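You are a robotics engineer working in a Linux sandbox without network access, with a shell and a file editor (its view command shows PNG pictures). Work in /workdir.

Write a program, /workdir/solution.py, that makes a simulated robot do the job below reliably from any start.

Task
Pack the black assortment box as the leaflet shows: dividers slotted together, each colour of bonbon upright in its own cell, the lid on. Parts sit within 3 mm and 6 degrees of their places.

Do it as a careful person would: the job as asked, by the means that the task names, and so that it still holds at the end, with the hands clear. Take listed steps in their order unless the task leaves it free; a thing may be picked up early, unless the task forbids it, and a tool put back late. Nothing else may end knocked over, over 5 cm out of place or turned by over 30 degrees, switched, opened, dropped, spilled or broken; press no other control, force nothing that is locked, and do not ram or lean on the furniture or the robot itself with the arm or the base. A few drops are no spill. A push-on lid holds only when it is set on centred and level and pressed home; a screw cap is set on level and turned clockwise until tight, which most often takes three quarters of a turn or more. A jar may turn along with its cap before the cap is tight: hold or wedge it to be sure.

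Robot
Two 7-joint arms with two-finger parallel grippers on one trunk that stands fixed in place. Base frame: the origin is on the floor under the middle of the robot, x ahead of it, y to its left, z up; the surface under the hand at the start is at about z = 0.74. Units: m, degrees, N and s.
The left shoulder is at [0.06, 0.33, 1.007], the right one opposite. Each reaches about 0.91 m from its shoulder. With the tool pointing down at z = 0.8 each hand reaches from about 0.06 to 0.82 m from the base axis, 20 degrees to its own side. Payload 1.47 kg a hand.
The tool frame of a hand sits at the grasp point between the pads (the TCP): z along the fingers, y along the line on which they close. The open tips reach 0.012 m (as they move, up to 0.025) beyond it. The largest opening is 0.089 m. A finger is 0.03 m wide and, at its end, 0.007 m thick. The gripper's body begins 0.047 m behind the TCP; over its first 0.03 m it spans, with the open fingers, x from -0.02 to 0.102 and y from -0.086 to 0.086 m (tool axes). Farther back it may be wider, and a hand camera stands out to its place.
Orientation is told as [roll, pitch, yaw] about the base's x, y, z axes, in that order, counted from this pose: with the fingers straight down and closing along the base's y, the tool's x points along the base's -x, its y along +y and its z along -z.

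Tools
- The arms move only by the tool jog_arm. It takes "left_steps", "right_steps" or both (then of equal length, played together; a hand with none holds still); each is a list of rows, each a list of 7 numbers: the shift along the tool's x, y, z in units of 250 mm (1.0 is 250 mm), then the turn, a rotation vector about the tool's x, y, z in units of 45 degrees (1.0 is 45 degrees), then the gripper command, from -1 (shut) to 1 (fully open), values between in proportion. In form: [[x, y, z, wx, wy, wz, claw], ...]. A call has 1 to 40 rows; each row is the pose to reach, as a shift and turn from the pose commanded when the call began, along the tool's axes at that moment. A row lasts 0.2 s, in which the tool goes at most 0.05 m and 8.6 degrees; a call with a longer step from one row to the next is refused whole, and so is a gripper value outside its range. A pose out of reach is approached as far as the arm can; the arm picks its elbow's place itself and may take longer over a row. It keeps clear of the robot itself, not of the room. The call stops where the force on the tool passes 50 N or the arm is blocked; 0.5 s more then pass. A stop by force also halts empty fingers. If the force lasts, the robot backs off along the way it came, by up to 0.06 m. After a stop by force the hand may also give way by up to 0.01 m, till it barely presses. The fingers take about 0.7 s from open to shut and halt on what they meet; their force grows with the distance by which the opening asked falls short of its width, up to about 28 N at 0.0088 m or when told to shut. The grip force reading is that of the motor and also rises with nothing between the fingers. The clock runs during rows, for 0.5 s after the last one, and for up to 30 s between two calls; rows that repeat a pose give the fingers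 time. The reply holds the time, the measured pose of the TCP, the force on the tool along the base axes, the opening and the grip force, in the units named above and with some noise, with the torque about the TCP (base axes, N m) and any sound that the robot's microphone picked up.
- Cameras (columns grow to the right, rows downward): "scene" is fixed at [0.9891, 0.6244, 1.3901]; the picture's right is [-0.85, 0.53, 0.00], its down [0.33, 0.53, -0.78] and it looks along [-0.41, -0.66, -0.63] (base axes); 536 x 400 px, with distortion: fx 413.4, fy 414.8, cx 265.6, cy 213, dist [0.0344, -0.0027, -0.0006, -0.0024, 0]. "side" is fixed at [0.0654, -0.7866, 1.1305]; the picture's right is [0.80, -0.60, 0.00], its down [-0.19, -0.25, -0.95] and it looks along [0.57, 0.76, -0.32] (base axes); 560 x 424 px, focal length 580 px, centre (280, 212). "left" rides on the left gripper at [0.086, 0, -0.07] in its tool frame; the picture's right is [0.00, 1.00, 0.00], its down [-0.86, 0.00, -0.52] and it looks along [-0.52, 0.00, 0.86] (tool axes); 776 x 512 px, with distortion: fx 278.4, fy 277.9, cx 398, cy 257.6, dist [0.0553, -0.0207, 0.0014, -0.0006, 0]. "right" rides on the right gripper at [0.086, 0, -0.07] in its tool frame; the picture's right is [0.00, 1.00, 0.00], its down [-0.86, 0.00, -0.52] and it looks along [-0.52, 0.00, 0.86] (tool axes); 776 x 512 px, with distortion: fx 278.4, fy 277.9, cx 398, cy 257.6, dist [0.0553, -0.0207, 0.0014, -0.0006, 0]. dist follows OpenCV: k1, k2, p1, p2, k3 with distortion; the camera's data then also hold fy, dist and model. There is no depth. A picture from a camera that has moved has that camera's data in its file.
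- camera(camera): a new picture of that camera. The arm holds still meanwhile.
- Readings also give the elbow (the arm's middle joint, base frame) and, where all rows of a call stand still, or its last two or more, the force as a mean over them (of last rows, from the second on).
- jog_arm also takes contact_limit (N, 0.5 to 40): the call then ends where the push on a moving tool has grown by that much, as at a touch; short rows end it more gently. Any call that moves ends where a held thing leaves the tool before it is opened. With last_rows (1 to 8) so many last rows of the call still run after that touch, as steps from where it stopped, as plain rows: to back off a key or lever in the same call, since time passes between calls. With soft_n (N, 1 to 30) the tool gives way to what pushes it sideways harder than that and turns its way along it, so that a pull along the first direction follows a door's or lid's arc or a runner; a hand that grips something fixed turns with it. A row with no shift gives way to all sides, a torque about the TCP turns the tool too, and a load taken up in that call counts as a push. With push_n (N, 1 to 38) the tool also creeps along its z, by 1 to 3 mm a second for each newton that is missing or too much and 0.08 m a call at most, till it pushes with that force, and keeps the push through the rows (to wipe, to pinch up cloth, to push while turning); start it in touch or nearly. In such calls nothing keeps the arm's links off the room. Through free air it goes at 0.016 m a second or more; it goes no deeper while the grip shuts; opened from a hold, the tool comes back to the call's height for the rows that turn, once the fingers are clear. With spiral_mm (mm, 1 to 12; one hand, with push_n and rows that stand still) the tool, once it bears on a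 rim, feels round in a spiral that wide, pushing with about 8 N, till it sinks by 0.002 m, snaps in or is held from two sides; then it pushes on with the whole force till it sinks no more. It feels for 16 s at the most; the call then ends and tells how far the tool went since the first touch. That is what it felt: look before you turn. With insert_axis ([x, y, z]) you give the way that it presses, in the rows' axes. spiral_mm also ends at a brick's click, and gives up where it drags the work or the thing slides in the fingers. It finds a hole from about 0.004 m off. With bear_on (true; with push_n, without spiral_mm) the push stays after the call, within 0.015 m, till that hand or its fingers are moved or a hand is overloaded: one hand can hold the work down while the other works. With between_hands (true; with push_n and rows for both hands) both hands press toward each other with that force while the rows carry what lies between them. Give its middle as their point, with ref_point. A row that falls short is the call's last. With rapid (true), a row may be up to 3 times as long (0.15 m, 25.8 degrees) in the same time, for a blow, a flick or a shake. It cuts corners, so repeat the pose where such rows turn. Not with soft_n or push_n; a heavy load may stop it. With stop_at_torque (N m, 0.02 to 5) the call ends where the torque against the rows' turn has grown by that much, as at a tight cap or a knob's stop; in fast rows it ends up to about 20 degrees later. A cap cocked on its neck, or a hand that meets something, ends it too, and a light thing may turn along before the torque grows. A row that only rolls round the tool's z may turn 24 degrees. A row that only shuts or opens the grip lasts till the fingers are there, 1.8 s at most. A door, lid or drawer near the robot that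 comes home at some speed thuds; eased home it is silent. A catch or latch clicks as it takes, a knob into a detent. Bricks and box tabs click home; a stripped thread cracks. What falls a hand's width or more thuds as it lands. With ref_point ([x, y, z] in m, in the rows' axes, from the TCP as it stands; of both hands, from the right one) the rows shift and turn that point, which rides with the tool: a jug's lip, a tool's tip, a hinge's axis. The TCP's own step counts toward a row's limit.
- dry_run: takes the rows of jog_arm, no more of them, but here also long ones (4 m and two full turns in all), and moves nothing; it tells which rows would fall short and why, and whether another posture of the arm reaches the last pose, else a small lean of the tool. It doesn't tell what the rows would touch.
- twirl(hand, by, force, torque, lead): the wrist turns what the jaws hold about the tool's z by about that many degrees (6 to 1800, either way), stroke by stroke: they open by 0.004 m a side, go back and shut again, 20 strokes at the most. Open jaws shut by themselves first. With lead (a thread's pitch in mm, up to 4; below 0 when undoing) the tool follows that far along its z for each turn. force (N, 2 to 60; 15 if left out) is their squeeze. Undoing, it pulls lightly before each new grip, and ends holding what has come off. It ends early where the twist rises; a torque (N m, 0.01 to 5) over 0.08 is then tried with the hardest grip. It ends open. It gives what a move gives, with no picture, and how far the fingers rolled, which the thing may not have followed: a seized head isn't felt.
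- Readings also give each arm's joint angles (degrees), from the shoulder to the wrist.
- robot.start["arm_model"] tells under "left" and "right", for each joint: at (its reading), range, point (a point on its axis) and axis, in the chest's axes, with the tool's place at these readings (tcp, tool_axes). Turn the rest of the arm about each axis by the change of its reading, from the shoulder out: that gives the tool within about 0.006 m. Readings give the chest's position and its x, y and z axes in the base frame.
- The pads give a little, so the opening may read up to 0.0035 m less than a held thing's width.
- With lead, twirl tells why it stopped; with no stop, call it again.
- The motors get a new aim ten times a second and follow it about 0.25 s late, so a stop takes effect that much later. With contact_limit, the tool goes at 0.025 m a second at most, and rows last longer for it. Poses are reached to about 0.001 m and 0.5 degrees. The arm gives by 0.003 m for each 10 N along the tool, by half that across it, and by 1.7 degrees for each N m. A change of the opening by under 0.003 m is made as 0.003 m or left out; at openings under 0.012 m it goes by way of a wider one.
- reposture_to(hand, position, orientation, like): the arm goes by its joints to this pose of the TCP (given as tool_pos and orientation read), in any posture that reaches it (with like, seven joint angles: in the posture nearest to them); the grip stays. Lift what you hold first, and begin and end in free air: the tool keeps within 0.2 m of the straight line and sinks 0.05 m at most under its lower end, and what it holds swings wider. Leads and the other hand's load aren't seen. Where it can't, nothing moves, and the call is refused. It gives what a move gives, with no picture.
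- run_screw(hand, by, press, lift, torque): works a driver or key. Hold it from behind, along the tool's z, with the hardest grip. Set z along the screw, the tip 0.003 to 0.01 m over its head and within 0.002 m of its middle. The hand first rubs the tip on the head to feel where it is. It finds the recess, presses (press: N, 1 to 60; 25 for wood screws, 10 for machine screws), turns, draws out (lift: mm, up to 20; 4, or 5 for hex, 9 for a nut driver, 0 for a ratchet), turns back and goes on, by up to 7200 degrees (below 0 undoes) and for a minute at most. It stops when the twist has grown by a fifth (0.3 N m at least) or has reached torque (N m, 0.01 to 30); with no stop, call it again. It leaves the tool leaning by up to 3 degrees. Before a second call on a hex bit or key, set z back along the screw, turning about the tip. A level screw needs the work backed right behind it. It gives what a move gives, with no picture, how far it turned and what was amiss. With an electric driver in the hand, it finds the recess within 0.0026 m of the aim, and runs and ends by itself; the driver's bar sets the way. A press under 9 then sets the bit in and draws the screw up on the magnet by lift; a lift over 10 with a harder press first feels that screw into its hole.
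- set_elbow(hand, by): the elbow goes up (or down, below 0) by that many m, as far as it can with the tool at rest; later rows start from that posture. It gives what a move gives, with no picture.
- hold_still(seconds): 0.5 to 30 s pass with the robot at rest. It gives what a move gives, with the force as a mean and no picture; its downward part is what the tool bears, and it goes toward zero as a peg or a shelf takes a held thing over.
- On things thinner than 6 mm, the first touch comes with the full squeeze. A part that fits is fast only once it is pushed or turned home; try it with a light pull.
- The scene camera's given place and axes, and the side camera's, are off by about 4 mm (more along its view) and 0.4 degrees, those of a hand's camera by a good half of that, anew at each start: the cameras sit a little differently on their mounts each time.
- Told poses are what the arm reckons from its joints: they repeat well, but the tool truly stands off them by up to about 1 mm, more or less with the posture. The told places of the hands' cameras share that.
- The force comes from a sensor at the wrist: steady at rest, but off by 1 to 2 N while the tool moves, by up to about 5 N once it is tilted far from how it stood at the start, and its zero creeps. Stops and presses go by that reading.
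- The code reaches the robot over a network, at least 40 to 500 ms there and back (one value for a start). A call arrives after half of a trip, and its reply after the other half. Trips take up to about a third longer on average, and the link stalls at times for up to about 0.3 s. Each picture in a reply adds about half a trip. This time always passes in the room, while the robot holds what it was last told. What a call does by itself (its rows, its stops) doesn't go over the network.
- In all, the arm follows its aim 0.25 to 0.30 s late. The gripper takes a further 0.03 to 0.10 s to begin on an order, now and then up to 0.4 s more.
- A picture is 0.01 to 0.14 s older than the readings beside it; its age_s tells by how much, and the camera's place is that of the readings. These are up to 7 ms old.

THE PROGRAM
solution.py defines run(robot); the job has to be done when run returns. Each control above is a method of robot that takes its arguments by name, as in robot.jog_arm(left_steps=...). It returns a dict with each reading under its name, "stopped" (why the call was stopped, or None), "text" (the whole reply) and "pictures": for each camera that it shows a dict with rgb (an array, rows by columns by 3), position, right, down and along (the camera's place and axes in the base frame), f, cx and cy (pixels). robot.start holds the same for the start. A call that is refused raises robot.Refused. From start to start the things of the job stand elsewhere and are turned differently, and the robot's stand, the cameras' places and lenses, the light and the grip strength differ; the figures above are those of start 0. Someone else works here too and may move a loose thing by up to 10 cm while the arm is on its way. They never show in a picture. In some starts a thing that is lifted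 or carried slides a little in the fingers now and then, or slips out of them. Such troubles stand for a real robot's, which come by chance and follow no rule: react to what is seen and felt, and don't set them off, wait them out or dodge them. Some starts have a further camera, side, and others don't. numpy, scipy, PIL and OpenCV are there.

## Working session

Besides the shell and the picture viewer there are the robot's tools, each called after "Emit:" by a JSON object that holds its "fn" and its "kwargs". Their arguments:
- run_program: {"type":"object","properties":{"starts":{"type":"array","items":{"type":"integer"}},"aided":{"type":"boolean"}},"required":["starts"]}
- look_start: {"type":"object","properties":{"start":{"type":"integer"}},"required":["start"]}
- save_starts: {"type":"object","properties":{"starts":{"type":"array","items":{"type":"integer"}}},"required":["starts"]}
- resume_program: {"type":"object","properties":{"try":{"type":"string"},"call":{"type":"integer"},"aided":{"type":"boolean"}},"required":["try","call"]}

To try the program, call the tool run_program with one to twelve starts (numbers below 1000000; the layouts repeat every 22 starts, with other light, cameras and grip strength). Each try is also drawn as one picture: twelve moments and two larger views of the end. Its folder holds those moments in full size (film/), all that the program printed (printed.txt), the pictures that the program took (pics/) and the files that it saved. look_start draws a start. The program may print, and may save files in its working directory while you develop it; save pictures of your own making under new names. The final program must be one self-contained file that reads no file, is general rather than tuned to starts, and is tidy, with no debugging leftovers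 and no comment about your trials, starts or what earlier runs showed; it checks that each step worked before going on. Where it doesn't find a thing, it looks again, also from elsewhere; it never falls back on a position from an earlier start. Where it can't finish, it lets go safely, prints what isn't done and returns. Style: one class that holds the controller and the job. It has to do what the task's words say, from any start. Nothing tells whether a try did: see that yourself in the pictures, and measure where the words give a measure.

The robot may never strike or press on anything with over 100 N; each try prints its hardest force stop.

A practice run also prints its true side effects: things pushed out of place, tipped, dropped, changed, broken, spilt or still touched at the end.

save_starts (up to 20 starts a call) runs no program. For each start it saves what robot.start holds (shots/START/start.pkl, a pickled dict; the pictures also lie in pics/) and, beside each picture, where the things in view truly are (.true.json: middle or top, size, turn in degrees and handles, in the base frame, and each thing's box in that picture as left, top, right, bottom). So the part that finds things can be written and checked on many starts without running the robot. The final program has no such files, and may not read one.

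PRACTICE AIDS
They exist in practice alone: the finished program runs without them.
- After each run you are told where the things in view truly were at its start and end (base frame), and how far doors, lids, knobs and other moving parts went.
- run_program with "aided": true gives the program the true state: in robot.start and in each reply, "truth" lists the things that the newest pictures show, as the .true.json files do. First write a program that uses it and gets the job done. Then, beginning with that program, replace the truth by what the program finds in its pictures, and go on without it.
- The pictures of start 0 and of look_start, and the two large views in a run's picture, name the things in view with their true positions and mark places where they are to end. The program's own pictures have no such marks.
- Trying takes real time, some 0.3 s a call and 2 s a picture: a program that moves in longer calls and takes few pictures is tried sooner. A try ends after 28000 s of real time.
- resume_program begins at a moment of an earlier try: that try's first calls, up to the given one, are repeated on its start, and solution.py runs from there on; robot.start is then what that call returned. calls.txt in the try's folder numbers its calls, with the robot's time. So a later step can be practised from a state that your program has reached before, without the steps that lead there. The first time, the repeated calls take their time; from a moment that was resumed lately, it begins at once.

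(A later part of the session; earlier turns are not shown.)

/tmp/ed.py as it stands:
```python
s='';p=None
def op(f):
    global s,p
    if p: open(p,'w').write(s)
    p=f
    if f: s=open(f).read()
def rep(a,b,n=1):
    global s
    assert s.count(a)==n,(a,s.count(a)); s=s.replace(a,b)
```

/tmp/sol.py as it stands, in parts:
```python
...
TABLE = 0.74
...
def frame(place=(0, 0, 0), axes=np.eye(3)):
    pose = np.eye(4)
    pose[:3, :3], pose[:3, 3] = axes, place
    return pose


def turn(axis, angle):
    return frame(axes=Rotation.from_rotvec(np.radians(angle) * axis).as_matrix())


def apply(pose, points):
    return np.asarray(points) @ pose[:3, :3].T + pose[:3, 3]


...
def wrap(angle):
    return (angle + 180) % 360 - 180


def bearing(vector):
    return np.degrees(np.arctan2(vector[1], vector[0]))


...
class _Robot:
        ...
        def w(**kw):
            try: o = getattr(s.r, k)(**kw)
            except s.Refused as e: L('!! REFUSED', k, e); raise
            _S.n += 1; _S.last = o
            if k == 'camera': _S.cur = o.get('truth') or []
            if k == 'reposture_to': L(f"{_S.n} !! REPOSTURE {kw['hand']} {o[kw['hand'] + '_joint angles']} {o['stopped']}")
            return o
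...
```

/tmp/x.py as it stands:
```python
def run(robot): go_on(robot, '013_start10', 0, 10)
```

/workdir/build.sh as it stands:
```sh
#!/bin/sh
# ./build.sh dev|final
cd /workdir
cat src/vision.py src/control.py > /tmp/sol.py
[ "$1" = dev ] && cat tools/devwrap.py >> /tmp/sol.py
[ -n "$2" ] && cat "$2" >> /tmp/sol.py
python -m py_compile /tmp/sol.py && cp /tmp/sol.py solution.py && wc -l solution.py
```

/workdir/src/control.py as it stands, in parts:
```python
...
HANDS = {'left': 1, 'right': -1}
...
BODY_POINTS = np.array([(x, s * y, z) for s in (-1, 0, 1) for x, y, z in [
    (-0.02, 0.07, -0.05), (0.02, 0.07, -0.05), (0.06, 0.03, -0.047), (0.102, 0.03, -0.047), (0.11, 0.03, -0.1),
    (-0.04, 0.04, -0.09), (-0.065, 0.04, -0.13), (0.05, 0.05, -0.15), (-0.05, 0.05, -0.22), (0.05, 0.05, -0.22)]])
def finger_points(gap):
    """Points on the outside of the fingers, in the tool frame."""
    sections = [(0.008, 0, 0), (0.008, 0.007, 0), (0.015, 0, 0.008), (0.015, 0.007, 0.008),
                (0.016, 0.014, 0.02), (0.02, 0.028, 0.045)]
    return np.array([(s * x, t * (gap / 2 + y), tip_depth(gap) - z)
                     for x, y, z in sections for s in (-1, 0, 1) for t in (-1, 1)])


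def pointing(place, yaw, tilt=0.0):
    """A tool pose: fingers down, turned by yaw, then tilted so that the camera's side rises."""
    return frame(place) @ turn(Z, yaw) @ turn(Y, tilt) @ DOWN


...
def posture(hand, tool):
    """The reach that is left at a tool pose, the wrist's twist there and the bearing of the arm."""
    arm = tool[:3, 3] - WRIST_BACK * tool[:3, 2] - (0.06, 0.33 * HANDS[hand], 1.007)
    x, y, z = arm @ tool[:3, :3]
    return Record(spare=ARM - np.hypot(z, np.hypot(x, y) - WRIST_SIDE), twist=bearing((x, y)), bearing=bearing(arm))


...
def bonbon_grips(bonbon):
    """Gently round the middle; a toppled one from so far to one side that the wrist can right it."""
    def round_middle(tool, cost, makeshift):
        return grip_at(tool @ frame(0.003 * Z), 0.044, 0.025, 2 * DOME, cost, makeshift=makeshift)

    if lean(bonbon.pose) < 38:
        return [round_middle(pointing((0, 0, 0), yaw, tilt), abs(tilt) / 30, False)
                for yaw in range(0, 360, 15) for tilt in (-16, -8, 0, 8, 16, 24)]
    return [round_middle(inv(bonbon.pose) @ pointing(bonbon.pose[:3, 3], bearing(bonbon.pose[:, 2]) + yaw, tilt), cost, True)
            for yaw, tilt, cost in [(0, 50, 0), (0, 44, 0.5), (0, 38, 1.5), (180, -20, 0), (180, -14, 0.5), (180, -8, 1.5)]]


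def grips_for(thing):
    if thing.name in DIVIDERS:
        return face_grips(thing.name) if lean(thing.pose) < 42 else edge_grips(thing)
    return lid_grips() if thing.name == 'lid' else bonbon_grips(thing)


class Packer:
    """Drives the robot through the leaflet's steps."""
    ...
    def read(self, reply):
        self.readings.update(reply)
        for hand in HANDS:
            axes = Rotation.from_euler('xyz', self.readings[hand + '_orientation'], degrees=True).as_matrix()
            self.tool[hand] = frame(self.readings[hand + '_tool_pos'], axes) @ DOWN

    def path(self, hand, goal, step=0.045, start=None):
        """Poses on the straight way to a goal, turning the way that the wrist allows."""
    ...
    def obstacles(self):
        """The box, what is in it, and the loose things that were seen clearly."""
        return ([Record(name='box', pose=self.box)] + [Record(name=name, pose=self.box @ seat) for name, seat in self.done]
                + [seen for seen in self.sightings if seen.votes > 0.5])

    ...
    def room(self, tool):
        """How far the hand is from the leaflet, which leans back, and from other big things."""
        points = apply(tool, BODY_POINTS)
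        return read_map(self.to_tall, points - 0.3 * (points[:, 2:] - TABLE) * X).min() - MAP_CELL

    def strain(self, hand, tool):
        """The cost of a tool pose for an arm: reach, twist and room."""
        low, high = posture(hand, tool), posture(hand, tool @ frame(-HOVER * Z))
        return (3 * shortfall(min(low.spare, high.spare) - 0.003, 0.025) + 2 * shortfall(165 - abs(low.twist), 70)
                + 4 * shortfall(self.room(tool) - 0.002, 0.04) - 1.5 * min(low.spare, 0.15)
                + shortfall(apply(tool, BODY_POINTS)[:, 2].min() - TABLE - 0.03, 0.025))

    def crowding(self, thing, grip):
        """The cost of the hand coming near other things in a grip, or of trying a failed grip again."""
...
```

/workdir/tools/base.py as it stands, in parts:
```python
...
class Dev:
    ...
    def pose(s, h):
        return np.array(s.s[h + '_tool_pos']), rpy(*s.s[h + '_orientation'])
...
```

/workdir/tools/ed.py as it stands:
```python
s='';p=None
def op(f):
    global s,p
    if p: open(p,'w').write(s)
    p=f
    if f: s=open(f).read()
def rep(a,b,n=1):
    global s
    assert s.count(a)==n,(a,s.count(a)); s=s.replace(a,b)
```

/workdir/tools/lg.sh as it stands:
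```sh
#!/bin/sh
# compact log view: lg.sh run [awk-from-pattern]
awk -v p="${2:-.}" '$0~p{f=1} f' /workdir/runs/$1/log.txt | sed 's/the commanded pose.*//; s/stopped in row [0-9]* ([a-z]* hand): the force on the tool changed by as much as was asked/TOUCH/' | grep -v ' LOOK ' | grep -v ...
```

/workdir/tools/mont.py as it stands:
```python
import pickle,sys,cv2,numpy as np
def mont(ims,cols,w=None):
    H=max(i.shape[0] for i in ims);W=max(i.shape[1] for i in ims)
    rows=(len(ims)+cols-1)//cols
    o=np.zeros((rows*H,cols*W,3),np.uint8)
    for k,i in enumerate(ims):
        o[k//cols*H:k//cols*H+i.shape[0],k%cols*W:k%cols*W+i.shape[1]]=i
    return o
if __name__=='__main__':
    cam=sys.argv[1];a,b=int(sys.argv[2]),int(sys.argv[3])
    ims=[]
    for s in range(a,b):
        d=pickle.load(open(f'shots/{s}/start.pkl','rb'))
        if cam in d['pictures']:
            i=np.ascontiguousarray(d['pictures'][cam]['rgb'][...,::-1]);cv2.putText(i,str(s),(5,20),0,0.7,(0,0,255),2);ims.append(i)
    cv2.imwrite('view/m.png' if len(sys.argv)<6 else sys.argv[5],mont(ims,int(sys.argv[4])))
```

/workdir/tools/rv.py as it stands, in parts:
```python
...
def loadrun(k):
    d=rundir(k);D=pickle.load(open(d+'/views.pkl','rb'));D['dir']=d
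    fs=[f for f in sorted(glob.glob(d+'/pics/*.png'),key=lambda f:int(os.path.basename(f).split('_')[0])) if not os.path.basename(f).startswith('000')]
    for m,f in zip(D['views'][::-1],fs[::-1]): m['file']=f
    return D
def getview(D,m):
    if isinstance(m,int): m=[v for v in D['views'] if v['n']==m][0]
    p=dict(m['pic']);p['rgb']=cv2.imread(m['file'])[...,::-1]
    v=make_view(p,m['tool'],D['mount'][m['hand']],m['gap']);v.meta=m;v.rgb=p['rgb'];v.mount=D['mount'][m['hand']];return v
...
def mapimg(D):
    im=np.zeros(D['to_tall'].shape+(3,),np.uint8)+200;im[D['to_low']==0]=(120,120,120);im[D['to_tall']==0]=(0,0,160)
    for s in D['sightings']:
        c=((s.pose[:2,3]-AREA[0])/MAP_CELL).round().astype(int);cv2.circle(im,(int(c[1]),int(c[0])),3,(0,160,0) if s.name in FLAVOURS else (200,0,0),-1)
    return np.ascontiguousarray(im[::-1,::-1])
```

```bash
cd /workdir; sed -n 300,585p src/vision.py; cat tools/devwrap.py
```

```text
    """
    stiffness = np.diag(1 / np.r_[np.array(slack[:3]) / 1000, np.radians(slack[3:])].clip(1e-6) ** 2)
    moved = np.zeros(6)
    for reach in reaches:
        rows = []
        for view in views:
            local = changed(view, camera=inv(pose) @ view.camera)
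            edges = shape(local.camera[:3, 3])
            edges = edges[sample(view.clear, project(local, edges[:, 0])) > 0]
            pixels = project(local, edges[:, 0])
            flow = (project(local, edges[:, :1] + 1e-5 * np.eye(3)) - pixels[:, None]) / 1e-5
            tangents, outward = (np.einsum('nk,nkj->nj', edges[:, k], flow) for k in (1, 2))
            normals = unit(tangents[:, ::-1] * (-1, 1))
            normals *= np.sign((normals * outward).sum(1, keepdims=True))
            pull = np.einsum('nkj,nj->nk', flow, normals)
            rows.append(np.c_[pull, np.cross(edges[:, 0], pull),
                              np.transpose(edge_offsets(view, pixels, normals, edges[:, 3], reach))])
        rows = np.concatenate(rows)
        effect, offsets, found = rows[:, :6], rows[:, 6], rows[:, 7] > 0
        step = np.zeros(6)
        for k in range(8):
            misfit = (offsets - effect @ step) / max(0.6, reach * 0.6 ** k / 1.5)
            weights = found / (1 + misfit ** 2) ** 2 / (0.2 + 0.003 * len(rows))
            doubt = inv(effect.T * weights @ effect + stiffness)
            step = doubt @ (effect.T @ (weights * offsets) - stiffness @ moved)
        moved += step
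        pose = pose @ frame(step[:3], Rotation.from_rotvec(step[3:]).as_matrix())
    count = (found & (abs(offsets - effect @ step) < 1)).sum()
    return Record(pose=pose, count=count, share=count / max(len(rows), 1), doubt=np.sqrt(doubt.diagonal()[:3]))


def fit_mount(views):
    """The true place of a hand camera on its gripper, from where it sees the open fingers."""
    edges = finger_edges(views[0].gap)
    views = [changed(view, camera=frame(), clear=np.ones_like(view.clear)) for view in views]
    return CAMERA @ inv(fit(lambda eye: edges, frame(), views, (3, 3, 3, 0.23, 0.23, 0.23), (14, 8, 4, 2, 2)).pose)


# Finding things

def good(fits, share, count):
    """The fits that the pictures confirm, the best first."""
    return sorted((f for f in fits if f.share > share and f.count >= count), key=lambda f: -f.share * f.count)


def fit_thing(name, pose, views, slack, reaches=(5, 3, 2, 2), hidden=0.0):
    """Fits the shape that goes with a thing's name."""
    def shape(eye):
        if name in DIVIDERS:
            return divider_edges(eye, DIVIDERS[name], hidden)
        return bonbon_edges(eye, name) if name in FLAVOURS else {'box': box_edges, 'lid': lid_edges}[name](eye)
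    return Record(name=name, hidden=hidden, **vars(fit(shape, pose, views, slack, reaches)))


def refine(thing, views, reaches=(4, 3, 2, 2)):
    """Fits a thing anew, leaving it as free to lean as the place where it stands allows."""
    if thing.name in FLAVOURS:
        slack = (3, 3, 3, *[6 * (lean(thing.pose) > 1)] * 2, 0)
    else:
        slack = (3, 3, 0.8, 0, 0, 3) if thing.hidden else (3, 3, 3, 2, 2, 3)
    return fit_thing(thing.name, thing.pose, views, slack, reaches, thing.hidden)


def find_boxes(view):
    guesses = [p.pose for p in patches(view, view.tone[..., 2] < -0.7, TABLE + RIM / 2)
               if 0.115 < p.length < 0.19 and 0.075 < p.width < 0.15]
    return good((fit_thing('box', pose, [view], (8, 8, 1, 0, 0, 5), (8, 5, 3, 2)) for pose in guesses), 0.6, 80)


def find_lids(view):
    red = (view.tone[..., 0] > 0.3) & (view.tone[..., 0] - view.tone[..., 1] > 0.55)
    guesses = [p.pose for p in patches(view, red, TABLE + LID_TOP) if 0.11 < p.length < 0.18 and p.width < 0.06]
    return good((fit_thing('lid', pose, [view], (6, 6, 4, 1, 2, 8), (8, 5, 3, 2)) for pose in guesses), 0.65, 30)


def is_gold(tone):
    return (tone[..., 1] > 0.25) & (abs(tone[..., 0]) < 0.25)


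def find_dividers(view):
    """The dividers that stand in the holder."""
    fits = []
    for patch in patches(view, is_gold(view.tone), TABLE + 0.019):
        if 0.07 < patch.length < 0.15 and patch.width < 0.025:
            name = 'long divider' if patch.length > 0.11 else 'short divider'
            pose = patch.pose @ frame(HOLDER_FLOOR * Z)
            fits.append(fit_thing(name, pose, [view], (4, 3, 1, 0, 0, 3), hidden=HOLDER_DEPTH))
    return good(fits, 0.6, 25)


def gold_image(view, known):
    """1 where a view shows gold, -1 where it doesn't, 0 on the fingers and on known dividers."""
    gold = np.float32(2 * is_gold(view.tone) - 1) * view.clear
    for thing in known:
        length, width, height = np.add(BLOCKS[thing.name], 0.0015)
        corners = apply(thing.pose, list(product((-length, length), (-width, width), (0, height))))
        cv2.fillConvexPoly(gold, cv2.convexHull(project(view, corners).round().astype(np.int32)), 0)
    return cv2.GaussianBlur(gold, (0, 0), 0.8)


def sift_poses(name, places, views, golds):
    """The poses near these places in which a divider covers the most gold, bred from random ones."""
    random = np.random.default_rng(0)
    face = np.array(list(product(np.linspace(-0.48, 0.48, 13) * DIVIDERS[name], [0], (-0.009, 0, 0.009))))
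    trials = np.c_[random.choice(places, 6000), random.uniform((0, -20, 0), (180, 20, 180), (6000, 3))]
    for spread in (1.0, 0.7, 0.5, 0.35, 0.25, 0.15, 0.1):
        axes = Rotation.from_euler('xyz', trials[:, 3:], degrees=True).as_matrix()
        points = trials[:, None, :3] + face @ axes.transpose(0, 2, 1)
        score = sum(sample(gold, project(view, points)).mean(1)
                    * (0.12 + abs((unit(trials[:, :3] - view.camera[:3, 3]) * axes[..., 1]).sum(1)))
                    for view, gold in zip(views, golds))
        best = np.argsort(-score)[:80]
        poses = [frame(trials[k, :3], axes[k]) @ frame(-HIGH / 2 * Z) for k in best[:40:8]]
        trials = np.tile(trials[best], (30, 1))
        trials[80:] += spread * random.normal(0, (0.005, 0.005, 0.004, 14, 5, 5), trials[80:].shape)
    return poses


def find_fallen(name, views, known, allowed):
    """The divider that lies or stands anyhow and isn't one of the known ones; it takes two views."""
    golds, grid = [gold_image(view, known) for view in views], table_grid(0.002)
    layers = grid + np.arange(0.001, 0.04, 0.004)[:, None, None, None] * Z
    golden = sum(sample(gold, project(view, layers)) for view, gold in zip(views, golds)) > 1.2
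    spots = cv2.dilate(np.uint8(golden.any(0) & allowed(grid)), np.ones((4, 4), np.uint8))
    count, labels, boxes, _ = cv2.connectedComponentsWithStats(spots)
    poses = [pose for k in range(1, count) if 0.002 * np.hypot(*boxes[k, 2:4]) > 0.06
             for pose in sift_poses(name, layers[golden & (labels == k)], views, golds)]
    fits = [fit_thing(name, pose, views, (4, 4, 4, 10, 4, 4), (8, 5, 3, 2, 2)) for pose in poses]
    return [right_way_up(found, views) for found in good(fits, 0.6, 50) if found.doubt[0] < 0.001][:1]


def right_way_up(divider, views):
    """A divider's fit, turned over if its slots show at the other edge, and levelled if it lies nearly flat."""
    long = divider.name == 'long divider'
    slots = list(product((-PITCH / 2, PITCH / 2) if long else [0], [0], HIGH * long + (1 - 2 * long) * np.r_[3:8] / 1000))

    def closed(pose):
        return np.mean([sample(view.tone, project(view, apply(pose, slots)))[:, 1] for view in views]) - 0.08 * pose[2, 2]

    def rolled(angle):
        return divider.pose @ frame(HIGH / 2 * Z) @ turn(X, angle) @ frame(-HIGH / 2 * Z)

    roll = (bearing(divider.pose[2, 1:3]) + 90) % 180 - 90
    roll = roll if abs(roll) < 15 else 0.0
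    return changed(divider, pose=min(rolled(roll), rolled(roll + 180), key=closed))


def facing_axes(view, places):
    """For each place, two axes square to the line of sight and the direction to the camera."""
    sight = unit(view.camera[:3, 3] - places)
    across = unit(np.cross(Y, sight))
    return np.stack([across, np.cross(sight, across), sight], -2)


def tones_round(view, places, offsets):
    """The tones at these offsets, square to the line of sight, from each place."""
    return sample(view.tone, project(view, places[:, None] + offsets @ facing_axes(view, places)[:, :2]))


def likeness(tones, flavour):
    """From 0 to 1: how well tones suit a flavour's dome, in glare or in shade."""
    hue, known = tones[..., :2] - GREY, FLAVOURS[flavour][:2] - GREY
    strength = (hue @ known / (known @ known)).clip(0.58, 1.3)
    shade = (abs(tones[..., 2] - FLAVOURS[flavour][2]) - 0.3).clip(0)
    return (1.4 - np.hypot(norm(hue - strength[..., None] * known, axis=-1), 0.5 * shade) / 0.14).clip(0, 1)


RING = np.array([turn(Z, angle)[:2, 0] for angle in range(0, 360, 30)])
STANCES = [np.eye(4)] + [turn(Z, yaw) @ turn(Y, tilt) for tilt in (26, 56, 88) for yaw in range(0, 360, 24)]


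def match_bonbon(view, place):
    """The flavour and pose of a bonbon near a place that best explain the tones there."""
    cell, half, search = 0.0014, 14, 6
    steps = cell * np.arange(-half - search, half + search + 1)
    offsets = np.dstack(np.meshgrid(steps, steps, indexing='ij'))
    tones = tones_round(view, place[None], offsets.reshape(-1, 2)).reshape(offsets.shape[:2] + (3,))
    dark = np.interp(-tones[..., 2], (0.2, 0.6, 1.4), (0, 0.5, 1))
    layers = np.float32([likeness(tones, flavour) for flavour in FLAVOURS] + [dark])
    windows = np.lib.stride_tricks.sliding_window_view(layers, (2 * half + 1,) * 2, (1, 2))
    windows = windows.reshape(len(FLAVOURS) + 1, (2 * search + 1) ** 2, -1)

    axes = facing_axes(view, place)
    ups = np.array([axes @ stance[:3, 2] for stance in STANCES])
    flat = offsets[search:-search, search:-search].reshape(-1, 2)
    slant, way = norm(ups[:, :2], axis=1), unit(ups[:, :2] + 1e-9)
    along, across = flat @ way.T, flat @ (way[:, ::-1] * (-1, 1)).T
    bulge = abs(ups[:, 2]) * np.sqrt((0.0137 ** 2 - across ** 2).clip(0))
    height = np.sqrt((DOME ** 2 - (flat ** 2).sum(1, keepdims=True)).clip(0))
    dome = (height > 0) & (along * slant + height * ups[:, 2] > CUP_TOP)
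    cup = (abs(across) < 0.0137) & (along > -DOME_HEIGHT * slant - bulge) & (along < CUP_TOP * slant + bulge) & ~dome
    in_dome, in_cup = windows[:-1] @ np.float32(dome), windows[-1] @ np.float32(cup)
    score = in_dome + in_cup - 0.4 * (dome | cup).sum(0)
    score[..., 0] += 12
    flavour, shift, stance = np.unravel_index(score.argmax(), score.shape)
    shift_xy = cell * (np.array(divmod(shift, 2 * search + 1)) - search)
    return Record(flavour=list(FLAVOURS)[flavour], pose=frame(place + shift_xy @ axes[:2]) @ STANCES[stance],
                  dome=(in_dome[flavour, shift, stance] + 1) / (dome[:, stance].sum() + 2),
                  cup=(in_cup[shift, stance] + 20) / (cup[:, stance].sum() + 20))


def find_bonbons(view, allowed):
    """The bonbons in sight at the places that allowed accepts, the clearest first, all taken as upright."""
    grid = table_grid(0.003) + 0.016 * Z
    pixels = project(view, grid)
    likely = (sample(view.clear, pixels) > 0) & (norm(sample(view.tone, pixels), axis=2) > 0.17) & allowed(grid)
    inner, outer = (tones_round(view, grid[likely], radius * RING) for radius in (0.0095, 0.0185))
    score = np.zeros(likely.shape, np.float32)
    score[likely] = (norm(outer - inner, axis=2) / 0.35).clip(0, 1).mean(1)
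    score = cv2.blur(score, (2, 2))
    peaks = (score > 0.45) & (score == cv2.dilate(score, np.ones((9, 9), np.uint8)))
    fits = []
    for place in grid[peaks][np.argsort(-score[peaks])][:40]:
        match = match_bonbon(view, place)
        if match.dome > 0.6 and match.cup > 0.45:
            tilt = 8 * (lean(match.pose) > 1)
            fits.append(fit_thing(match.flavour, match.pose, [view], (3, 3, 4, tilt, tilt, 0), (4, 3, 2, 2)))
    fits = [changed(found, pose=frame(found.pose[:3, 3])) for found in good(fits, 0.6, 16)]
    return [f for k, f in enumerate(fits) if all(apart(f.pose, other.pose) > 0.022 for other in fits[:k])]


def has_its_colour(bonbon, view):
    return likeness(tones_round(view, bonbon.pose[None, :3, 3], 0.007 * RING), bonbon.name).mean() > 0.3


def best_stance(bonbon, views):
    """A bonbon fitted anew: as it was thought to stand, unless another stance suits the views much better."""
    best = refine(bonbon, views)
    if best.share < 0.8:
        place = frame(best.pose[:3, 3])
        others = [fit_thing(bonbon.name, place @ stance, views, (3, 3, 3, *[10 * (lean(stance) > 1)] * 2, 0), (7, 4, 3, 2, 2))
                  for stance in STANCES[:1] + STANCES[1::2]]
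        other = max(others, key=lambda found: found.share - lean(found.pose) / 1000)
        if other.share - lean(other.pose) / 1000 > best.share - lean(best.pose) / 1000 + 0.07:
            best = other
    for level in (TABLE + DOME_HEIGHT, TABLE + SLAB + DOME_HEIGHT):
        if lean(best.pose) < 8 and abs(best.pose[2, 3] - level) < 0.0035:
            best = fit_thing(best.name, frame((*best.pose[:2, 3], level)), views, (3, 3, 0.3, 0, 0, 0), (4, 3, 2, 2))
    return best


def find_in_cell(name, seat, view):
    """The bonbon that stands upright in a cell, seen from above."""
    fits = [fit_thing(name, seat @ frame((x, y, 0)), [view], (3, 3, 0.3, 0, 0, 0))
            for x, y in product((-0.004, 0, 0.004), repeat=2)]
    return next((found for found in good(fits, 0.4, 14)[:1] if has_its_colour(found, view)), None)


def bare_table(views):
    """The cells of the table's map in which one of the views shows wood."""
    grid = table_grid(MAP_CELL)
    bare = np.zeros(grid.shape[:2], bool)
    for view in views:
        pixels = project(view, grid)
        tone = sample(view.tone, pixels)
        wood = (sample(view.clear, pixels) > 0) & (norm(tone[..., :2], axis=2) < 0.11) & (tone[..., 2] > -0.7)
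        _, labels, sizes, _ = cv2.connectedComponentsWithStats(
            cv2.morphologyEx(np.uint8(wood), cv2.MORPH_OPEN, np.ones((3, 3), np.uint8)), connectivity=4)
        bare |= (labels > 0) & (sizes[labels, cv2.CC_STAT_AREA] * MAP_CELL ** 2 > 0.008)
    return bare


def distance_map(taken):
    return cv2.distanceTransform(np.uint8(~taken), cv2.DIST_L2, 5).clip(0, 1000) * MAP_CELL


def read_map(distances, points):
    cells = ((points[..., :2] - AREA[0]) / MAP_CELL).round().astype(int).clip(0, np.array(distances.shape) - 1)
    return distances[cells[..., 0], cells[..., 1]]


def within(pose, half, points):
    """Which points lie over a rectangle of these half sides about a pose."""
    return (abs(apply(inv(pose), points)[..., :2]) < half).all(-1)


def distance_to(thing, points):
    """Roughly how far points are from a thing's surface; the box counts with its walls alone."""
    local = apply(inv(thing.pose), points)
    if thing.name in FLAVOURS:
        return norm(local, axis=1) - DOME
    length, width, height = BLOCKS[thing.name]
    level = (abs(local[:, :2]) - (length, width)).max(1)
    if thing.name == 'box':
        level = np.maximum(level, -0.003 - level)
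    return np.maximum(level, abs(local[:, 2] - height / 2) - height / 2)

# ---- development logging ----
import pickle as _pk, traceback as _tb, copy as _cp, glob as _gl
_log = open('log.txt', 'w'); _S = Record(n=0, views=[], packer=None, cur=[], states={})
def L(*a): print(*a, file=_log, flush=True)
def _r(v, k=1, n=1): return '[' + ' '.join(f'{x * k:.{n}f}' for x in np.ravel(v)) + ']'
def _rv(T): return Rotation.from_matrix(T[:3, :3]).as_rotvec(degrees=True)
_SKIP = ('<module>', 'run', 'pack', 'put', 'w', 'jog', '_jog', '_look', '<genexpr>', '_plan', '_fit', 'glide', 'move', 'traced', 'fetch', '<listcomp>')
def _who(): return '/'.join(f.name for f in _tb.extract_stack()[:-2] if f.name not in _SKIP and 'solution' in f.filename)
def _truth(name, p):
    c = [t for t in _S.cur if name.split()[0] in t['name']]
    if not c: return ''
    t = min(c, key=lambda t: norm(np.array(t['centre']) - p))
    return f"TRUE {_r(t['centre'], 1e3, 0)} y{t['yaw']:.0f} t{t['tilt']}"
class _Robot:
    def __init__(s, r): s.r = r; s.start = r.start; s.Refused = r.Refused
    def __getattr__(s, k):
        def w(**kw):
            try: o = getattr(s.r, k)(**kw)
            except s.Refused as e: L('!! REFUSED', k, e); raise
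            _S.n += 1; _S.last = o
            if k == 'camera': _S.cur = o.get('truth') or []
            if k == 'reposture_to': L(f"{_S.n} !! REPOSTURE {kw['hand']} {o[kw['hand'] + '_joint angles']} {o['stopped']}")
            return o
        return w
_jog0, _look0, _plan0, _fit0, _run0 = Packer.jog, Packer.look, Packer.plan, fit_thing, run
def _jog(s, paths, **o):
    r = _jog0(s, paths, **o); R = s.readings
    for h, p in paths.items():
        e = s.tool[h][:3, 3] - p[-1][:3, 3]
        note = [l[:170] for l in R['text'].split('\n') if not l.startswith(('left_', 'right_', 't:', 'chest', 'left joints', 'right joints'))]
        if any('left the tool' in l or 'reach' in l or 'blocked' in l or 'heard' in l or 'sound' in l for l in note): note.insert(0, '!!')
        L(f"{_S.n} t{R['t']:.0f} {_who()} {h[0]} {_r(s.tool[h][:3, 3], 1e3)} e{_r(e, 1e3)}{norm(_rv(s.tool[h] @ inv(p[-1]))):.1f} F{_r(R[h + '_wrist_force'])} g{R[h + '_finger_gap'] * 1e3:.1f}/{R[h + '_grasp_force']} q{_r(np.array(R[h + '_joint angles'])[[0, 2, 6]], 1, 0)}", *note)
    return r
def _look(s, h):
    v = _look0(s, h); p = _S.last['pictures'][h]
    _S.views.append(dict(n=_S.n, hand=h, who=_who(), pic={k: x for k, x in p.items() if k != 'rgb'}, tool=v.tool, mount=s.mount[h], gap=v.gap, truth=_S.cur, box=s.box))
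    _S.packer = s; L(f'{_S.n} LOOK {_who()} {h[0]}')
    if h in s.loads:
        ld = s.loads[h]; P = s.tool[h] @ ld.held; c = apply(P, {'lid': 0.026}.get(ld.name, 0.011 if ld.name in DIVIDERS else 0.001) * Z)
        T = [t for t in _S.cur if ld.name.split()[0] in t['name']]
        if T: t = min(T, key=lambda t: norm(t['centre'] - c)); L(f"   HELD {ld.name} true-thought(tool) {_r((t['centre'] - c) @ s.tool[h][:3, :3], 1e3)} tilt {t['tilt']} vs {lean(P):.0f}")
    return v
def _plan(s, thing, *a, **k):
    p = _plan0(s, thing, *a, **k); t = thing.pose @ p.grip.pose
    L(f'   PLAN {thing.name} {_r(thing.pose[:3, 3], 1e3, 0)} lean {lean(thing.pose):.0f} {p.hand} yaw {wrap(bearing(t[:, 1]) - 90):.0f} tilt {np.degrees(np.arcsin(t[2, 0])):.0f} cost {p.cost:.2f} crowd {s.crowding(thing, p.grip):.2f} room {s.room(t):.3f} twist {posture(p.hand, t).twist:.0f} spare {posture(p.hand, t).spare:.3f}')
    return p
def _line(f, pose, w):
    d = inv(pose) @ f.pose
    L(f'   FIT {w} {f.name} {_r(f.pose[:3, 3], 1e3)} y{bearing(f.pose[:, 0]):.1f} l{lean(f.pose):.1f} d{_r(f.pose[:3, 3] - pose[:3, 3], 1e3)}{_r(_rv(d))} {f.share:.2f}/{f.count}', _truth(f.name, f.pose[:3, 3]) if f.pose[2, 3] > .5 else '')
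def _fit(name, pose, views, *a, **k):
    f = _fit0(name, pose, views, *a, **k); w = _who()
    if 'find_' not in w and 'best_stance' not in w: _line(f, pose, w.replace('/refine', '').split('/')[-1])
    return f
Packer.jog, Packer.look, Packer.plan, fit_thing = _jog, _look, _plan, _fit
_bs0, _fc0, _ff0 = best_stance, find_in_cell, find_fallen
def best_stance(b, v): f = _bs0(b, v); _line(f, b.pose, 'stance'); return f
def find_in_cell(n, seat, v):
    f = _fc0(n, seat, v)
    _line(f, seat, 'CELL') if f else L('   !! CELL none', n); return f
def find_fallen(*a):
    fs = _ff0(*a)
    for f in fs: _line(f, f.pose, 'fallen')
    return fs
def _trace(name):
    f = getattr(Packer, name)
    def traced(s, *a, **k):
        if name == 'put': _S.states[_S.n] = _cp.deepcopy({k: v for k, v in vars(s).items() if k not in ('robot', 'readings')}); L('== PUT', a[0], 'at call', _S.n)
        elif name != 'take': L('   !!', name, *[x for x in a if isinstance(x, str)])
        r = f(s, *a, **k)
        if name == 'take' and not r: L('   !! take failed', a[0].name)
        return r
    setattr(Packer, name, traced)
for _n in ('put', 'take', 'search', 'nudge', 'hand_over', 'set_down', 'start_afresh'): _trace(_n)
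def dump():
    s = _S.packer; _S.states[_S.n] = {k: v for k, v in vars(s).items() if k not in ('robot', 'readings')}
    _pk.dump(dict(views=_S.views, mount=s.mount, to_tall=s.to_tall, to_low=s.to_low, sightings=s.sightings, states=_S.states), open('views.pkl', 'wb'))
def run(robot):
    try: _run0(_Robot(robot))
    except Exception: L('!!', _tb.format_exc()); print(_tb.format_exc()[-300:])
    dump()
def revive(robot, name, call):
    """A Packer as it was at a call where a put began (or at the end of that try)."""
    D = _pk.load(open(f'/workdir/runs/{name}/views.pkl', 'rb'))
    r = _Robot(robot); st = dict(r.hold_still(seconds=0.5)); st['pictures'] = {h: r.camera(camera=h)['pictures'][h] for h in HANDS}; r.start = st
    s = Packer(r); _S.packer = s
    if 'states' in D: vars(s).update({k: v for k, v in D['states'][call].items() if k not in ('aim', 'tool', 'gap', 'loads')})
    else: s.mount = D['mount']; s.to_tall, s.to_low = D['to_tall'], D['to_low']; s.box = D['views'][-1]['box']
    for t in s.sightings: t.hidden = getattr(t, 'hidden', 0.008 * getattr(t, 'in_holder', 0))
    return s

def go_on(robot, name, call, upto=10, prepare=None):
    try:
        s = revive(robot, name, call)
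        if prepare: prepare(s)
        for nm, seat in STEPS[len(s.done):upto]:
            s.put(nm, seat); s.done.append((nm, seat))
        s.park()
    except Exception: L('!!', _tb.format_exc()); print(_tb.format_exc()[-300:])
    dump()
```

```bash
cd /workdir; cat tools/rv.py; ls runs/021_start10 runs/021_start10/pics | head -40; tools/lg.sh 021_start10 'PUT lime' 200 | head -30
```

```text
import sys,pickle,glob,os
sys.path.insert(0,'/workdir/tools')
exec(open('/workdir/src/vision.py').read()+open('/workdir/src/control.py').read())
from mont import mont
np.set_printoptions(precision=4,suppress=True,linewidth=200)
def rundir(k): return glob.glob(f'/workdir/runs/{int(k):03d}_*')[0] if isinstance(k,int) else '/workdir/runs/'+k
def loadrun(k):
    d=rundir(k);D=pickle.load(open(d+'/views.pkl','rb'));D['dir']=d
    fs=[f for f in sorted(glob.glob(d+'/pics/*.png'),key=lambda f:int(os.path.basename(f).split('_')[0])) if not os.path.basename(f).startswith('000')]
    for m,f in zip(D['views'][::-1],fs[::-1]): m['file']=f
    return D
def getview(D,m):
    if isinstance(m,int): m=[v for v in D['views'] if v['n']==m][0]
    p=dict(m['pic']);p['rgb']=cv2.imread(m['file'])[...,::-1]
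    v=make_view(p,m['tool'],D['mount'][m['hand']],m['gap']);v.meta=m;v.rgb=p['rgb'];v.mount=D['mount'][m['hand']];return v
def overlay(v,P,crop=None,sc=2,im=None,col=(0,255,0)):
    if im is None: im=cv2.resize(np.ascontiguousarray(v.rgb[...,::-1]),None,fx=sc,fy=sc,interpolation=cv2.INTER_CUBIC)
    for u,w in project(v,P): cv2.circle(im,(int(round((u+.5)*sc-.5)),int(round((w+.5)*sc-.5))),1,col,-1)
    return im if crop is None else im[crop[1]*sc:crop[3]*sc,crop[0]*sc:crop[2]*sc]
def mapimg(D):
    im=np.zeros(D['to_tall'].shape+(3,),np.uint8)+200;im[D['to_low']==0]=(120,120,120);im[D['to_tall']==0]=(0,0,160)
    for s in D['sightings']:
        c=((s.pose[:2,3]-AREA[0])/MAP_CELL).round().astype(int);cv2.circle(im,(int(c[1]),int(c[0])),3,(0,160,0) if s.name in FLAVOURS else (200,0,0),-1)
    return np.ascontiguousarray(im[::-1,::-1])
runs/021_start10:
calls.txt
film
film.png
log.txt
pics
printed.txt
solution.py
views.pkl

runs/021_start10/pics:
131_right.json
131_right.png
133_left.json
133_left.png
134_right.json
134_right.png
140_left.json
140_left.png
141_right.json
141_right.png
143_left.json
143_left.png
144_right.json
144_right.png
146_left.json
146_left.png
147_right.json
147_right.png
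151_right.json
151_right.png
153_right.json
153_right.png
162_left.json
162_left.png
165_left.json
165_left.png
173_left.json
173_left.png
182_left.json
== PUT lime at call 142
   PLAN lime [682 -301 756] lean 0 right yaw 120 tilt 8 cost 0.04 crowd 0.16 room 0.040 twist -66 spare 0.118
143 t566 go_on/take/travel r [676.9 -292.2 826.8] e[0.2 0.2 -0.2]0.3 F[0.2 -0.3 -0.2] g44.4/0.1 q[45 -52 45]
   FIT confirm lime [681.1 -301.4 754.5] y-0.0 l0.0 d[-0.6 -0.2 -1.2][-0.0 0.0 -0.0] 0.34/15 TRUE [682 -302 754] y-77 t98
145 t570 go_on/take r [680.5 -298.9 776.0] e[-0.1 0.5 -0.7]0.4 F[0.2 -0.4 -0.1] g44.4/0.0 q[43 -49 42]
   FIT stance lime [682.6 -302.7 755.1] y-172.0 l97.6 d[0.4 -0.7 0.3][-10.4 97.2 10.1] 0.76/84 TRUE [682 -302 754] y-77 t98
147 t572 go_on/take/let_go/set_gap r [680.6 -298.9 776.4] e[0.0 0.3 -0.1]0.2 F[0.3 -0.1 -0.2] g44.4/0.1 q[43 -49 42]
148 t574 go_on/take/let_go r [677.8 -294.1 820.9] e[0.3 -0.2 -0.1]0.3 F[0.3 -0.2 -0.2] g44.4/0.0 q[45 -52 44]
   !! take failed lime
   PLAN lime [683 -303 755] lean 98 right yaw -167 tilt -14 cost 66.17 crowd 0.03 room -0.004 twist 10 spare 0.035
   !! search lime
149 t576 go_on/locate/search/look_down/travel r [615.1 -281.7 879.6] e[0.0 -0.3 -0.5]0.1 F[0.1 0.3 -0.2] g44.4/0.1 q[67 -66 50]
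151 t580 go_on/locate/search/look_down/travel r [661.6 -235.2 879.7] e[0.3 -0.0 -0.4]0.2 F[0.1 -0.4 -0.3] g44.4/0.1 q[57 -54 25]
   FIT refit_box box [604.0 -92.1 740.1] y-89.8 l0.0 d[0.1 -0.6 0.1][0.0 0.0 0.2] 0.71/52 TRUE [604 -91 751] y-90 t0
   PLAN lime [682 -302 754] lean 0 right yaw 120 tilt 8 cost 0.05 crowd 0.17 room 0.040 twist -66 spare 0.118
153 t584 go_on/take/travel r [676.8 -293.5 824.9] e[-0.2 0.1 -0.1]0.4 F[0.3 -0.4 -0.5] g44.4/0.0 q[46 -53 44]
   FIT confirm lime [682.9 -302.7 753.9] y0.0 l0.0 d[0.9 -0.4 0.2][0.0 -0.0 0.0] 0.40/17 TRUE [682 -302 754] y-77 t98
155 t588 go_on/take r [680.5 -299.9 776.7] e[-0.2 0.2 -0.1]0.2 F[0.4 -0.1 -0.7] g44.4/0.0 q[42 -48 43]
   FIT stance lime [682.2 -302.5 753.8] y-172.8 l96.6 d[0.0 0.3 -1.2][-10.3 96.2 10.2] 0.80/88 TRUE [682 -302 754] y-77 t98
157 t590 go_on/take/let_go/set_gap r [680.5 -299.8 776.7] e[-0.1 0.3 -0.1]0.1 F[0.5 -0.5 -0.1] g44.4/0.0 q[42 -48 43]
158 t591 go_on/take/let_go r [677.5 -294.0 821.3] e[0.0 0.7 -0.0]0.2 F[0.1 -0.3 -0.4] g44.4/0.1 q[45 -51 44]
   !! take failed lime
   PLAN lime [682 -303 754] lean 97 right yaw -167 tilt -14 cost 66.30 crowd 0.19 room -0.004 twist 10 spare 0.035
   !! search lime
159 t594 go_on/locate/search/look_down/travel r [615.3 -281.8 879.7] e[0.5 -0.5 -0.4]0.2 F[0.8 -0.1 -0.4] g44.4/0.1 q[66 -66 50]
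161 t597 go_on/locate/search/look_down/travel r [661.7 -235.1 880.5] e[0.7 -0.1 0.4]0.3 F[0.0 -0.1 -0.2] g44.4/0.0 q[57 -53 25]
   FIT refit_box box [603.9 -91.9 740.0] y-89.8 l0.0 d[-0.1 -0.4 -0.0][0.0 0.0 0.2] 0.75/54 TRUE [604 -91 751] y-90 t0
   PLAN lime [682 -302 753] lean 0 right yaw 120 tilt 8 cost 0.05 crowd 0.17 room 0.040 twist -66 spare 0.119
163 t601 go_on/take/travel r [676.6 -293.7 824.3] e[0.0 -0.0 -0.2]0.2 F[-0.1 -0.2 -0.6] g44.4/0.1 q[46 -52 44]
   FIT confirm lime [680.8 -301.2 753.3] y-0.0 l0.0 d[-0.7 1.1 0.0][-0.0 0.0 -0.0] 0.30/13 TRUE [682 -302 754] y-77 t98
```

```bash
cd /workdir; cat > /tmp/t1.py <<'E'
import sys; sys.path.insert(0,'/workdir/tools')
exec(open('/workdir/tools/rv.py').read())
D=loadrun('021_start10'); print(D['states'].keys())
st=D['states'][142]
s=Packer.__new__(Packer); vars(s).update(st)
th=Record(name='lime',pose=frame((.6826,-.3027,.7551))@turn(Z,-172)@turn(Y,97.6),hidden=0)
for g in grips_for(th):
    t=th.pose@g.pose
    for h in HANDS:
        print(h,'yaw %.0f tilt %.0f'%(wrap(bearing(t[:,1])-90),np.degrees(np.arcsin(t[2,0]))),'crowd %.2f strain %.2f room %.3f'%(s.crowding(th,g),s.strain(h,t),s.room(t)),posture(h,t),apply(t,BODY_POINTS)[:,2].min()-TABLE, apply(t,finger_points(g.wide))[:,2].min()-TABLE)
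for o in s.obstacles(): print(o.name,o.pose[:3,3],getattr(o,'votes',0))
im=mapimg(D); cv2.imwrite('/tmp/map.png',cv2.resize(im,None,fx=3,fy=3,interpolation=0))
v=getview(D,150); w=getview(D,146)
cv2.imwrite('/tmp/a.png',np.r_[v.rgb,w.rgb][...,::-1])
E
python /tmp/t1.py
```

```text
dict_keys([3, 45, 72, 129, 142, 198])
left yaw -172 tilt 50 crowd 0.05 strain 897.80 room 0.100 namespace(spare=np.float64(-0.06810327017153561), twist=np.float64(78.37375675465003), bearing=np.float64(-57.672042667853454)) 0.046045259618468615 0.007606069805377258
right yaw -172 tilt 50 crowd 0.05 strain -0.10 room 0.100 namespace(spare=np.float64(0.25555128309627495), twist=np.float64(16.156366512430715), bearing=np.float64(-0.18841644089640075)) 0.046045259618468615 0.007606069805377258
left yaw -172 tilt 44 crowd 0.05 strain 967.82 room 0.088 namespace(spare=np.float64(-0.0735196551658921), twist=np.float64(73.95011462679564), bearing=np.float64(-56.40428213672543)) 0.05298300485848639 0.008260738684579216
right yaw -172 tilt 44 crowd 0.05 strain -0.22 room 0.088 namespace(spare=np.float64(0.250749639357897), twist=np.float64(12.39525384104283), bearing=np.float64(0.16968172879975532)) 0.05298300485848639 0.008260738684579216
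left yaw -172 tilt 38 crowd 0.05 strain 1061.91 room 0.076 namespace(spare=np.float64(-0.08075154520915451), twist=np.float64(69.87333279099218), bearing=np.float64(-55.03204377484849)) 0.0595056959697462 0.008770329717619818
right yaw -172 tilt 38 crowd 0.05 strain -0.22 room 0.076 namespace(spare=np.float64(0.24114553586535326), twist=np.float64(10.127448279331789), bearing=np.float64(0.5313335186844318)) 0.0595056959697462 0.008770329717619818
left yaw 8 tilt -20 crowd 0.03 strain 1483.87 room 0.108 namespace(spare=np.float64(-0.11268963358435846), twist=np.float64(-119.92149651281893), bearing=np.float64(-50.53237195185586)) 0.0450314517718754 0.010689135699668895
right yaw 8 tilt -20 crowd 0.03 strain 25.73 room 0.108 namespace(spare=np.float64(0.18790166679143744), twist=np.float64(-173.1570069050108), bearing=np.float64(1.5623577156014412)) 0.0450314517718754 0.010689135699668895
left yaw 8 tilt -14 crowd 0.00 strain 1667.62 room 0.099 namespace(spare=np.float64(-0.1263926158193458), twist=np.float64(-122.35658977688355), bearing=np.float64(-48.98517453162565)) 0.05735239414520554 0.011435381381655008
right yaw 8 tilt -14 crowd 0.00 strain 27.19 room 0.099 namespace(spare=np.float64(0.16402146030043424), twist=np.float64(-173.7114234237461), bearing=np.float64(1.8720747073301303)) 0.05735239414520554 0.011435381381655008
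left yaw 8 tilt -8 crowd 0.00 strain 1870.81 room 0.081 namespace(spare=np.float64(-0.14137801840323705), twist=np.float64(-124.39740635828996), bearing=np.float64(-47.45154634668863)) 0.06921041044639908 0.012221777392094513
right yaw 8 tilt -8 crowd 0.00 strain 28.42 room 0.081 namespace(spare=np.float64(0.13810641912315458), twist=np.float64(-174.12391504315877), bearing=np.float64(2.1605585762734063)) 0.06921041044639908 0.012221777392094513
box [ 0.604  -0.0915  0.74  ] 0
long divider [ 0.604  -0.0915  0.7462] 0
short divider [ 0.604  -0.0705  0.7462] 0
short divider [ 0.6039 -0.1125  0.7462] 0
cherry [ 0.625  -0.0495  0.7582] 0
lid [0.6908 0.1768 0.7409] 2.0
lemon [ 0.6988 -0.2419  0.7502] 1.465484375
apricot [ 0.6714 -0.3736  0.7564] 1.7528497989994087
espresso [ 0.4551 -0.119   0.7536] 8.209621510615417
rose [ 0.5526 -0.3082  0.7611] 1.7015231872863348
lime [ 0.6817 -0.3011  0.7557] 2.636115514173942
```

View /tmp/a.png

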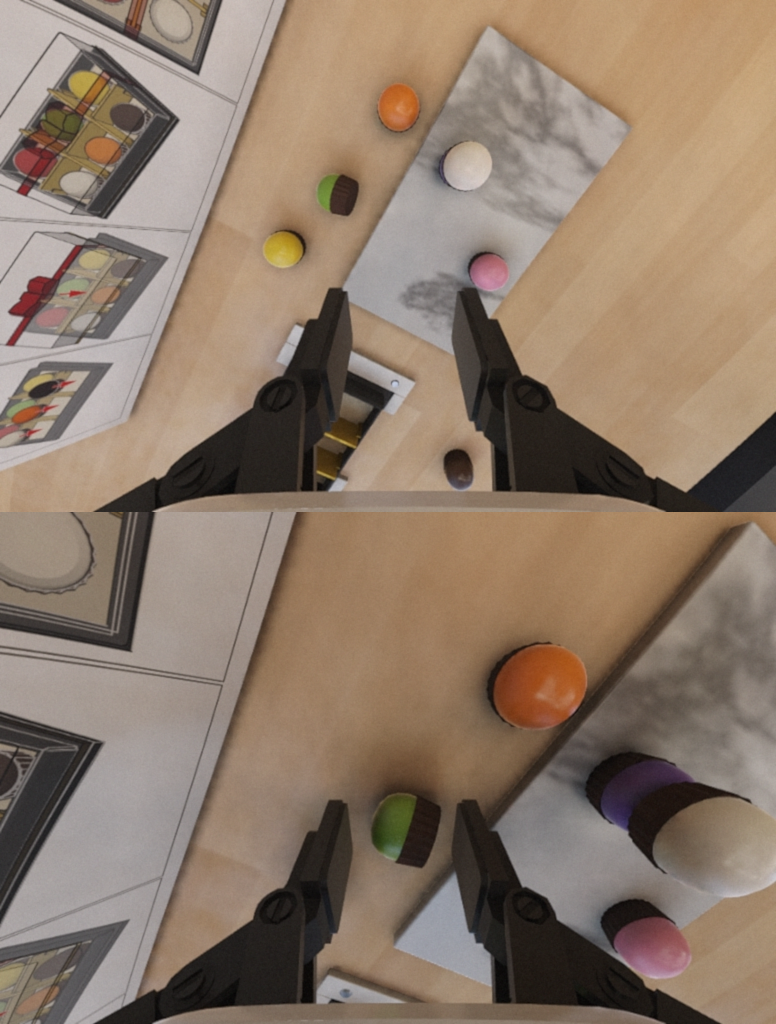

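```bash
cd /workdir; cat > /tmp/e.py <<'E'
exec(open('tools/ed.py').read()); op('src/control.py')
rep('''    """Gently round the middle; a toppled one from so far to one side that the wrist can right it."""''',
    '''    """Gently round the middle; a toppled one from as far as may be to its top, so that the wrist can right it."""''')
rep('''    return [round_middle(inv(bonbon.pose) @ pointing(bonbon.pose[:3, 3], bearing(bonbon.pose[:, 2]) + yaw, tilt), cost, True)
            for yaw, tilt, cost in [(0, 50, 0), (0, 44, 0.5), (0, 38, 1.5), (180, -20, 0), (180, -14, 0.5), (180, -8, 1.5)]]
''','''    place, top = bonbon.pose[:3, 3], bearing(bonbon.pose[:, 2])
    return [round_middle(inv(bonbon.pose) @ pointing(place, top + yaw, tilt), np.sqrt(abs(tilt - best) / 6), True)
            for yaw, best in [(0, 50), (180, -20)] for tilt in range(-20, 51, 7)]
''')
op(None)
E
python /tmp/e.py; sed -n '240,250p' runs/021_start10/calls.txt | cut -c1-200; head -3 runs/021_start10/calls.txt | cut -c1-200; grep -n '^14[0-3] ' runs/021_start10/log.txt | cut -c1-100
```

```text
240 554.8 s jog_arm
241 556.6 s jog_arm
242 559.2 s jog_arm
243 559.7 s camera
244 566.0 s jog_arm
245 566.5 s camera
246 570.0 s jog_arm
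247 570.6 s camera
248 572.2 s jog_arm
249 573.8 s jog_arm
250 576.2 s jog_arm
1 5.6 s jog_arm
2 6.0 s camera
3 6.8 s camera
206:140 t557 go_on/drop_in/let_go r [625.3 -50.4 839.9] e[-0.0 -0.6 0.2]0.4 F[-0.3 -0.4 -0.5] g29.6/
207:141 t559 go_on/drop_in/centre_bonbons/look_down/travel r [624.3 -114.1 830.4] e[-0.5 0.4 0.3]0.1
208:142 LOOK go_on/drop_in/centre_bonbons/look_down r
213:143 t566 go_on/take/travel r [676.9 -292.2 826.8] e[0.2 0.2 -0.2]0.3 F[0.2 -0.3 -0.2] g44.4/0.1 
```

```bash
cd /workdir; echo "def run(robot): go_on(robot, '021_start10', 142, 10)" > /tmp/x.py; ./build.sh dev /tmp/x.py
```

```text
1403 solution.py
```

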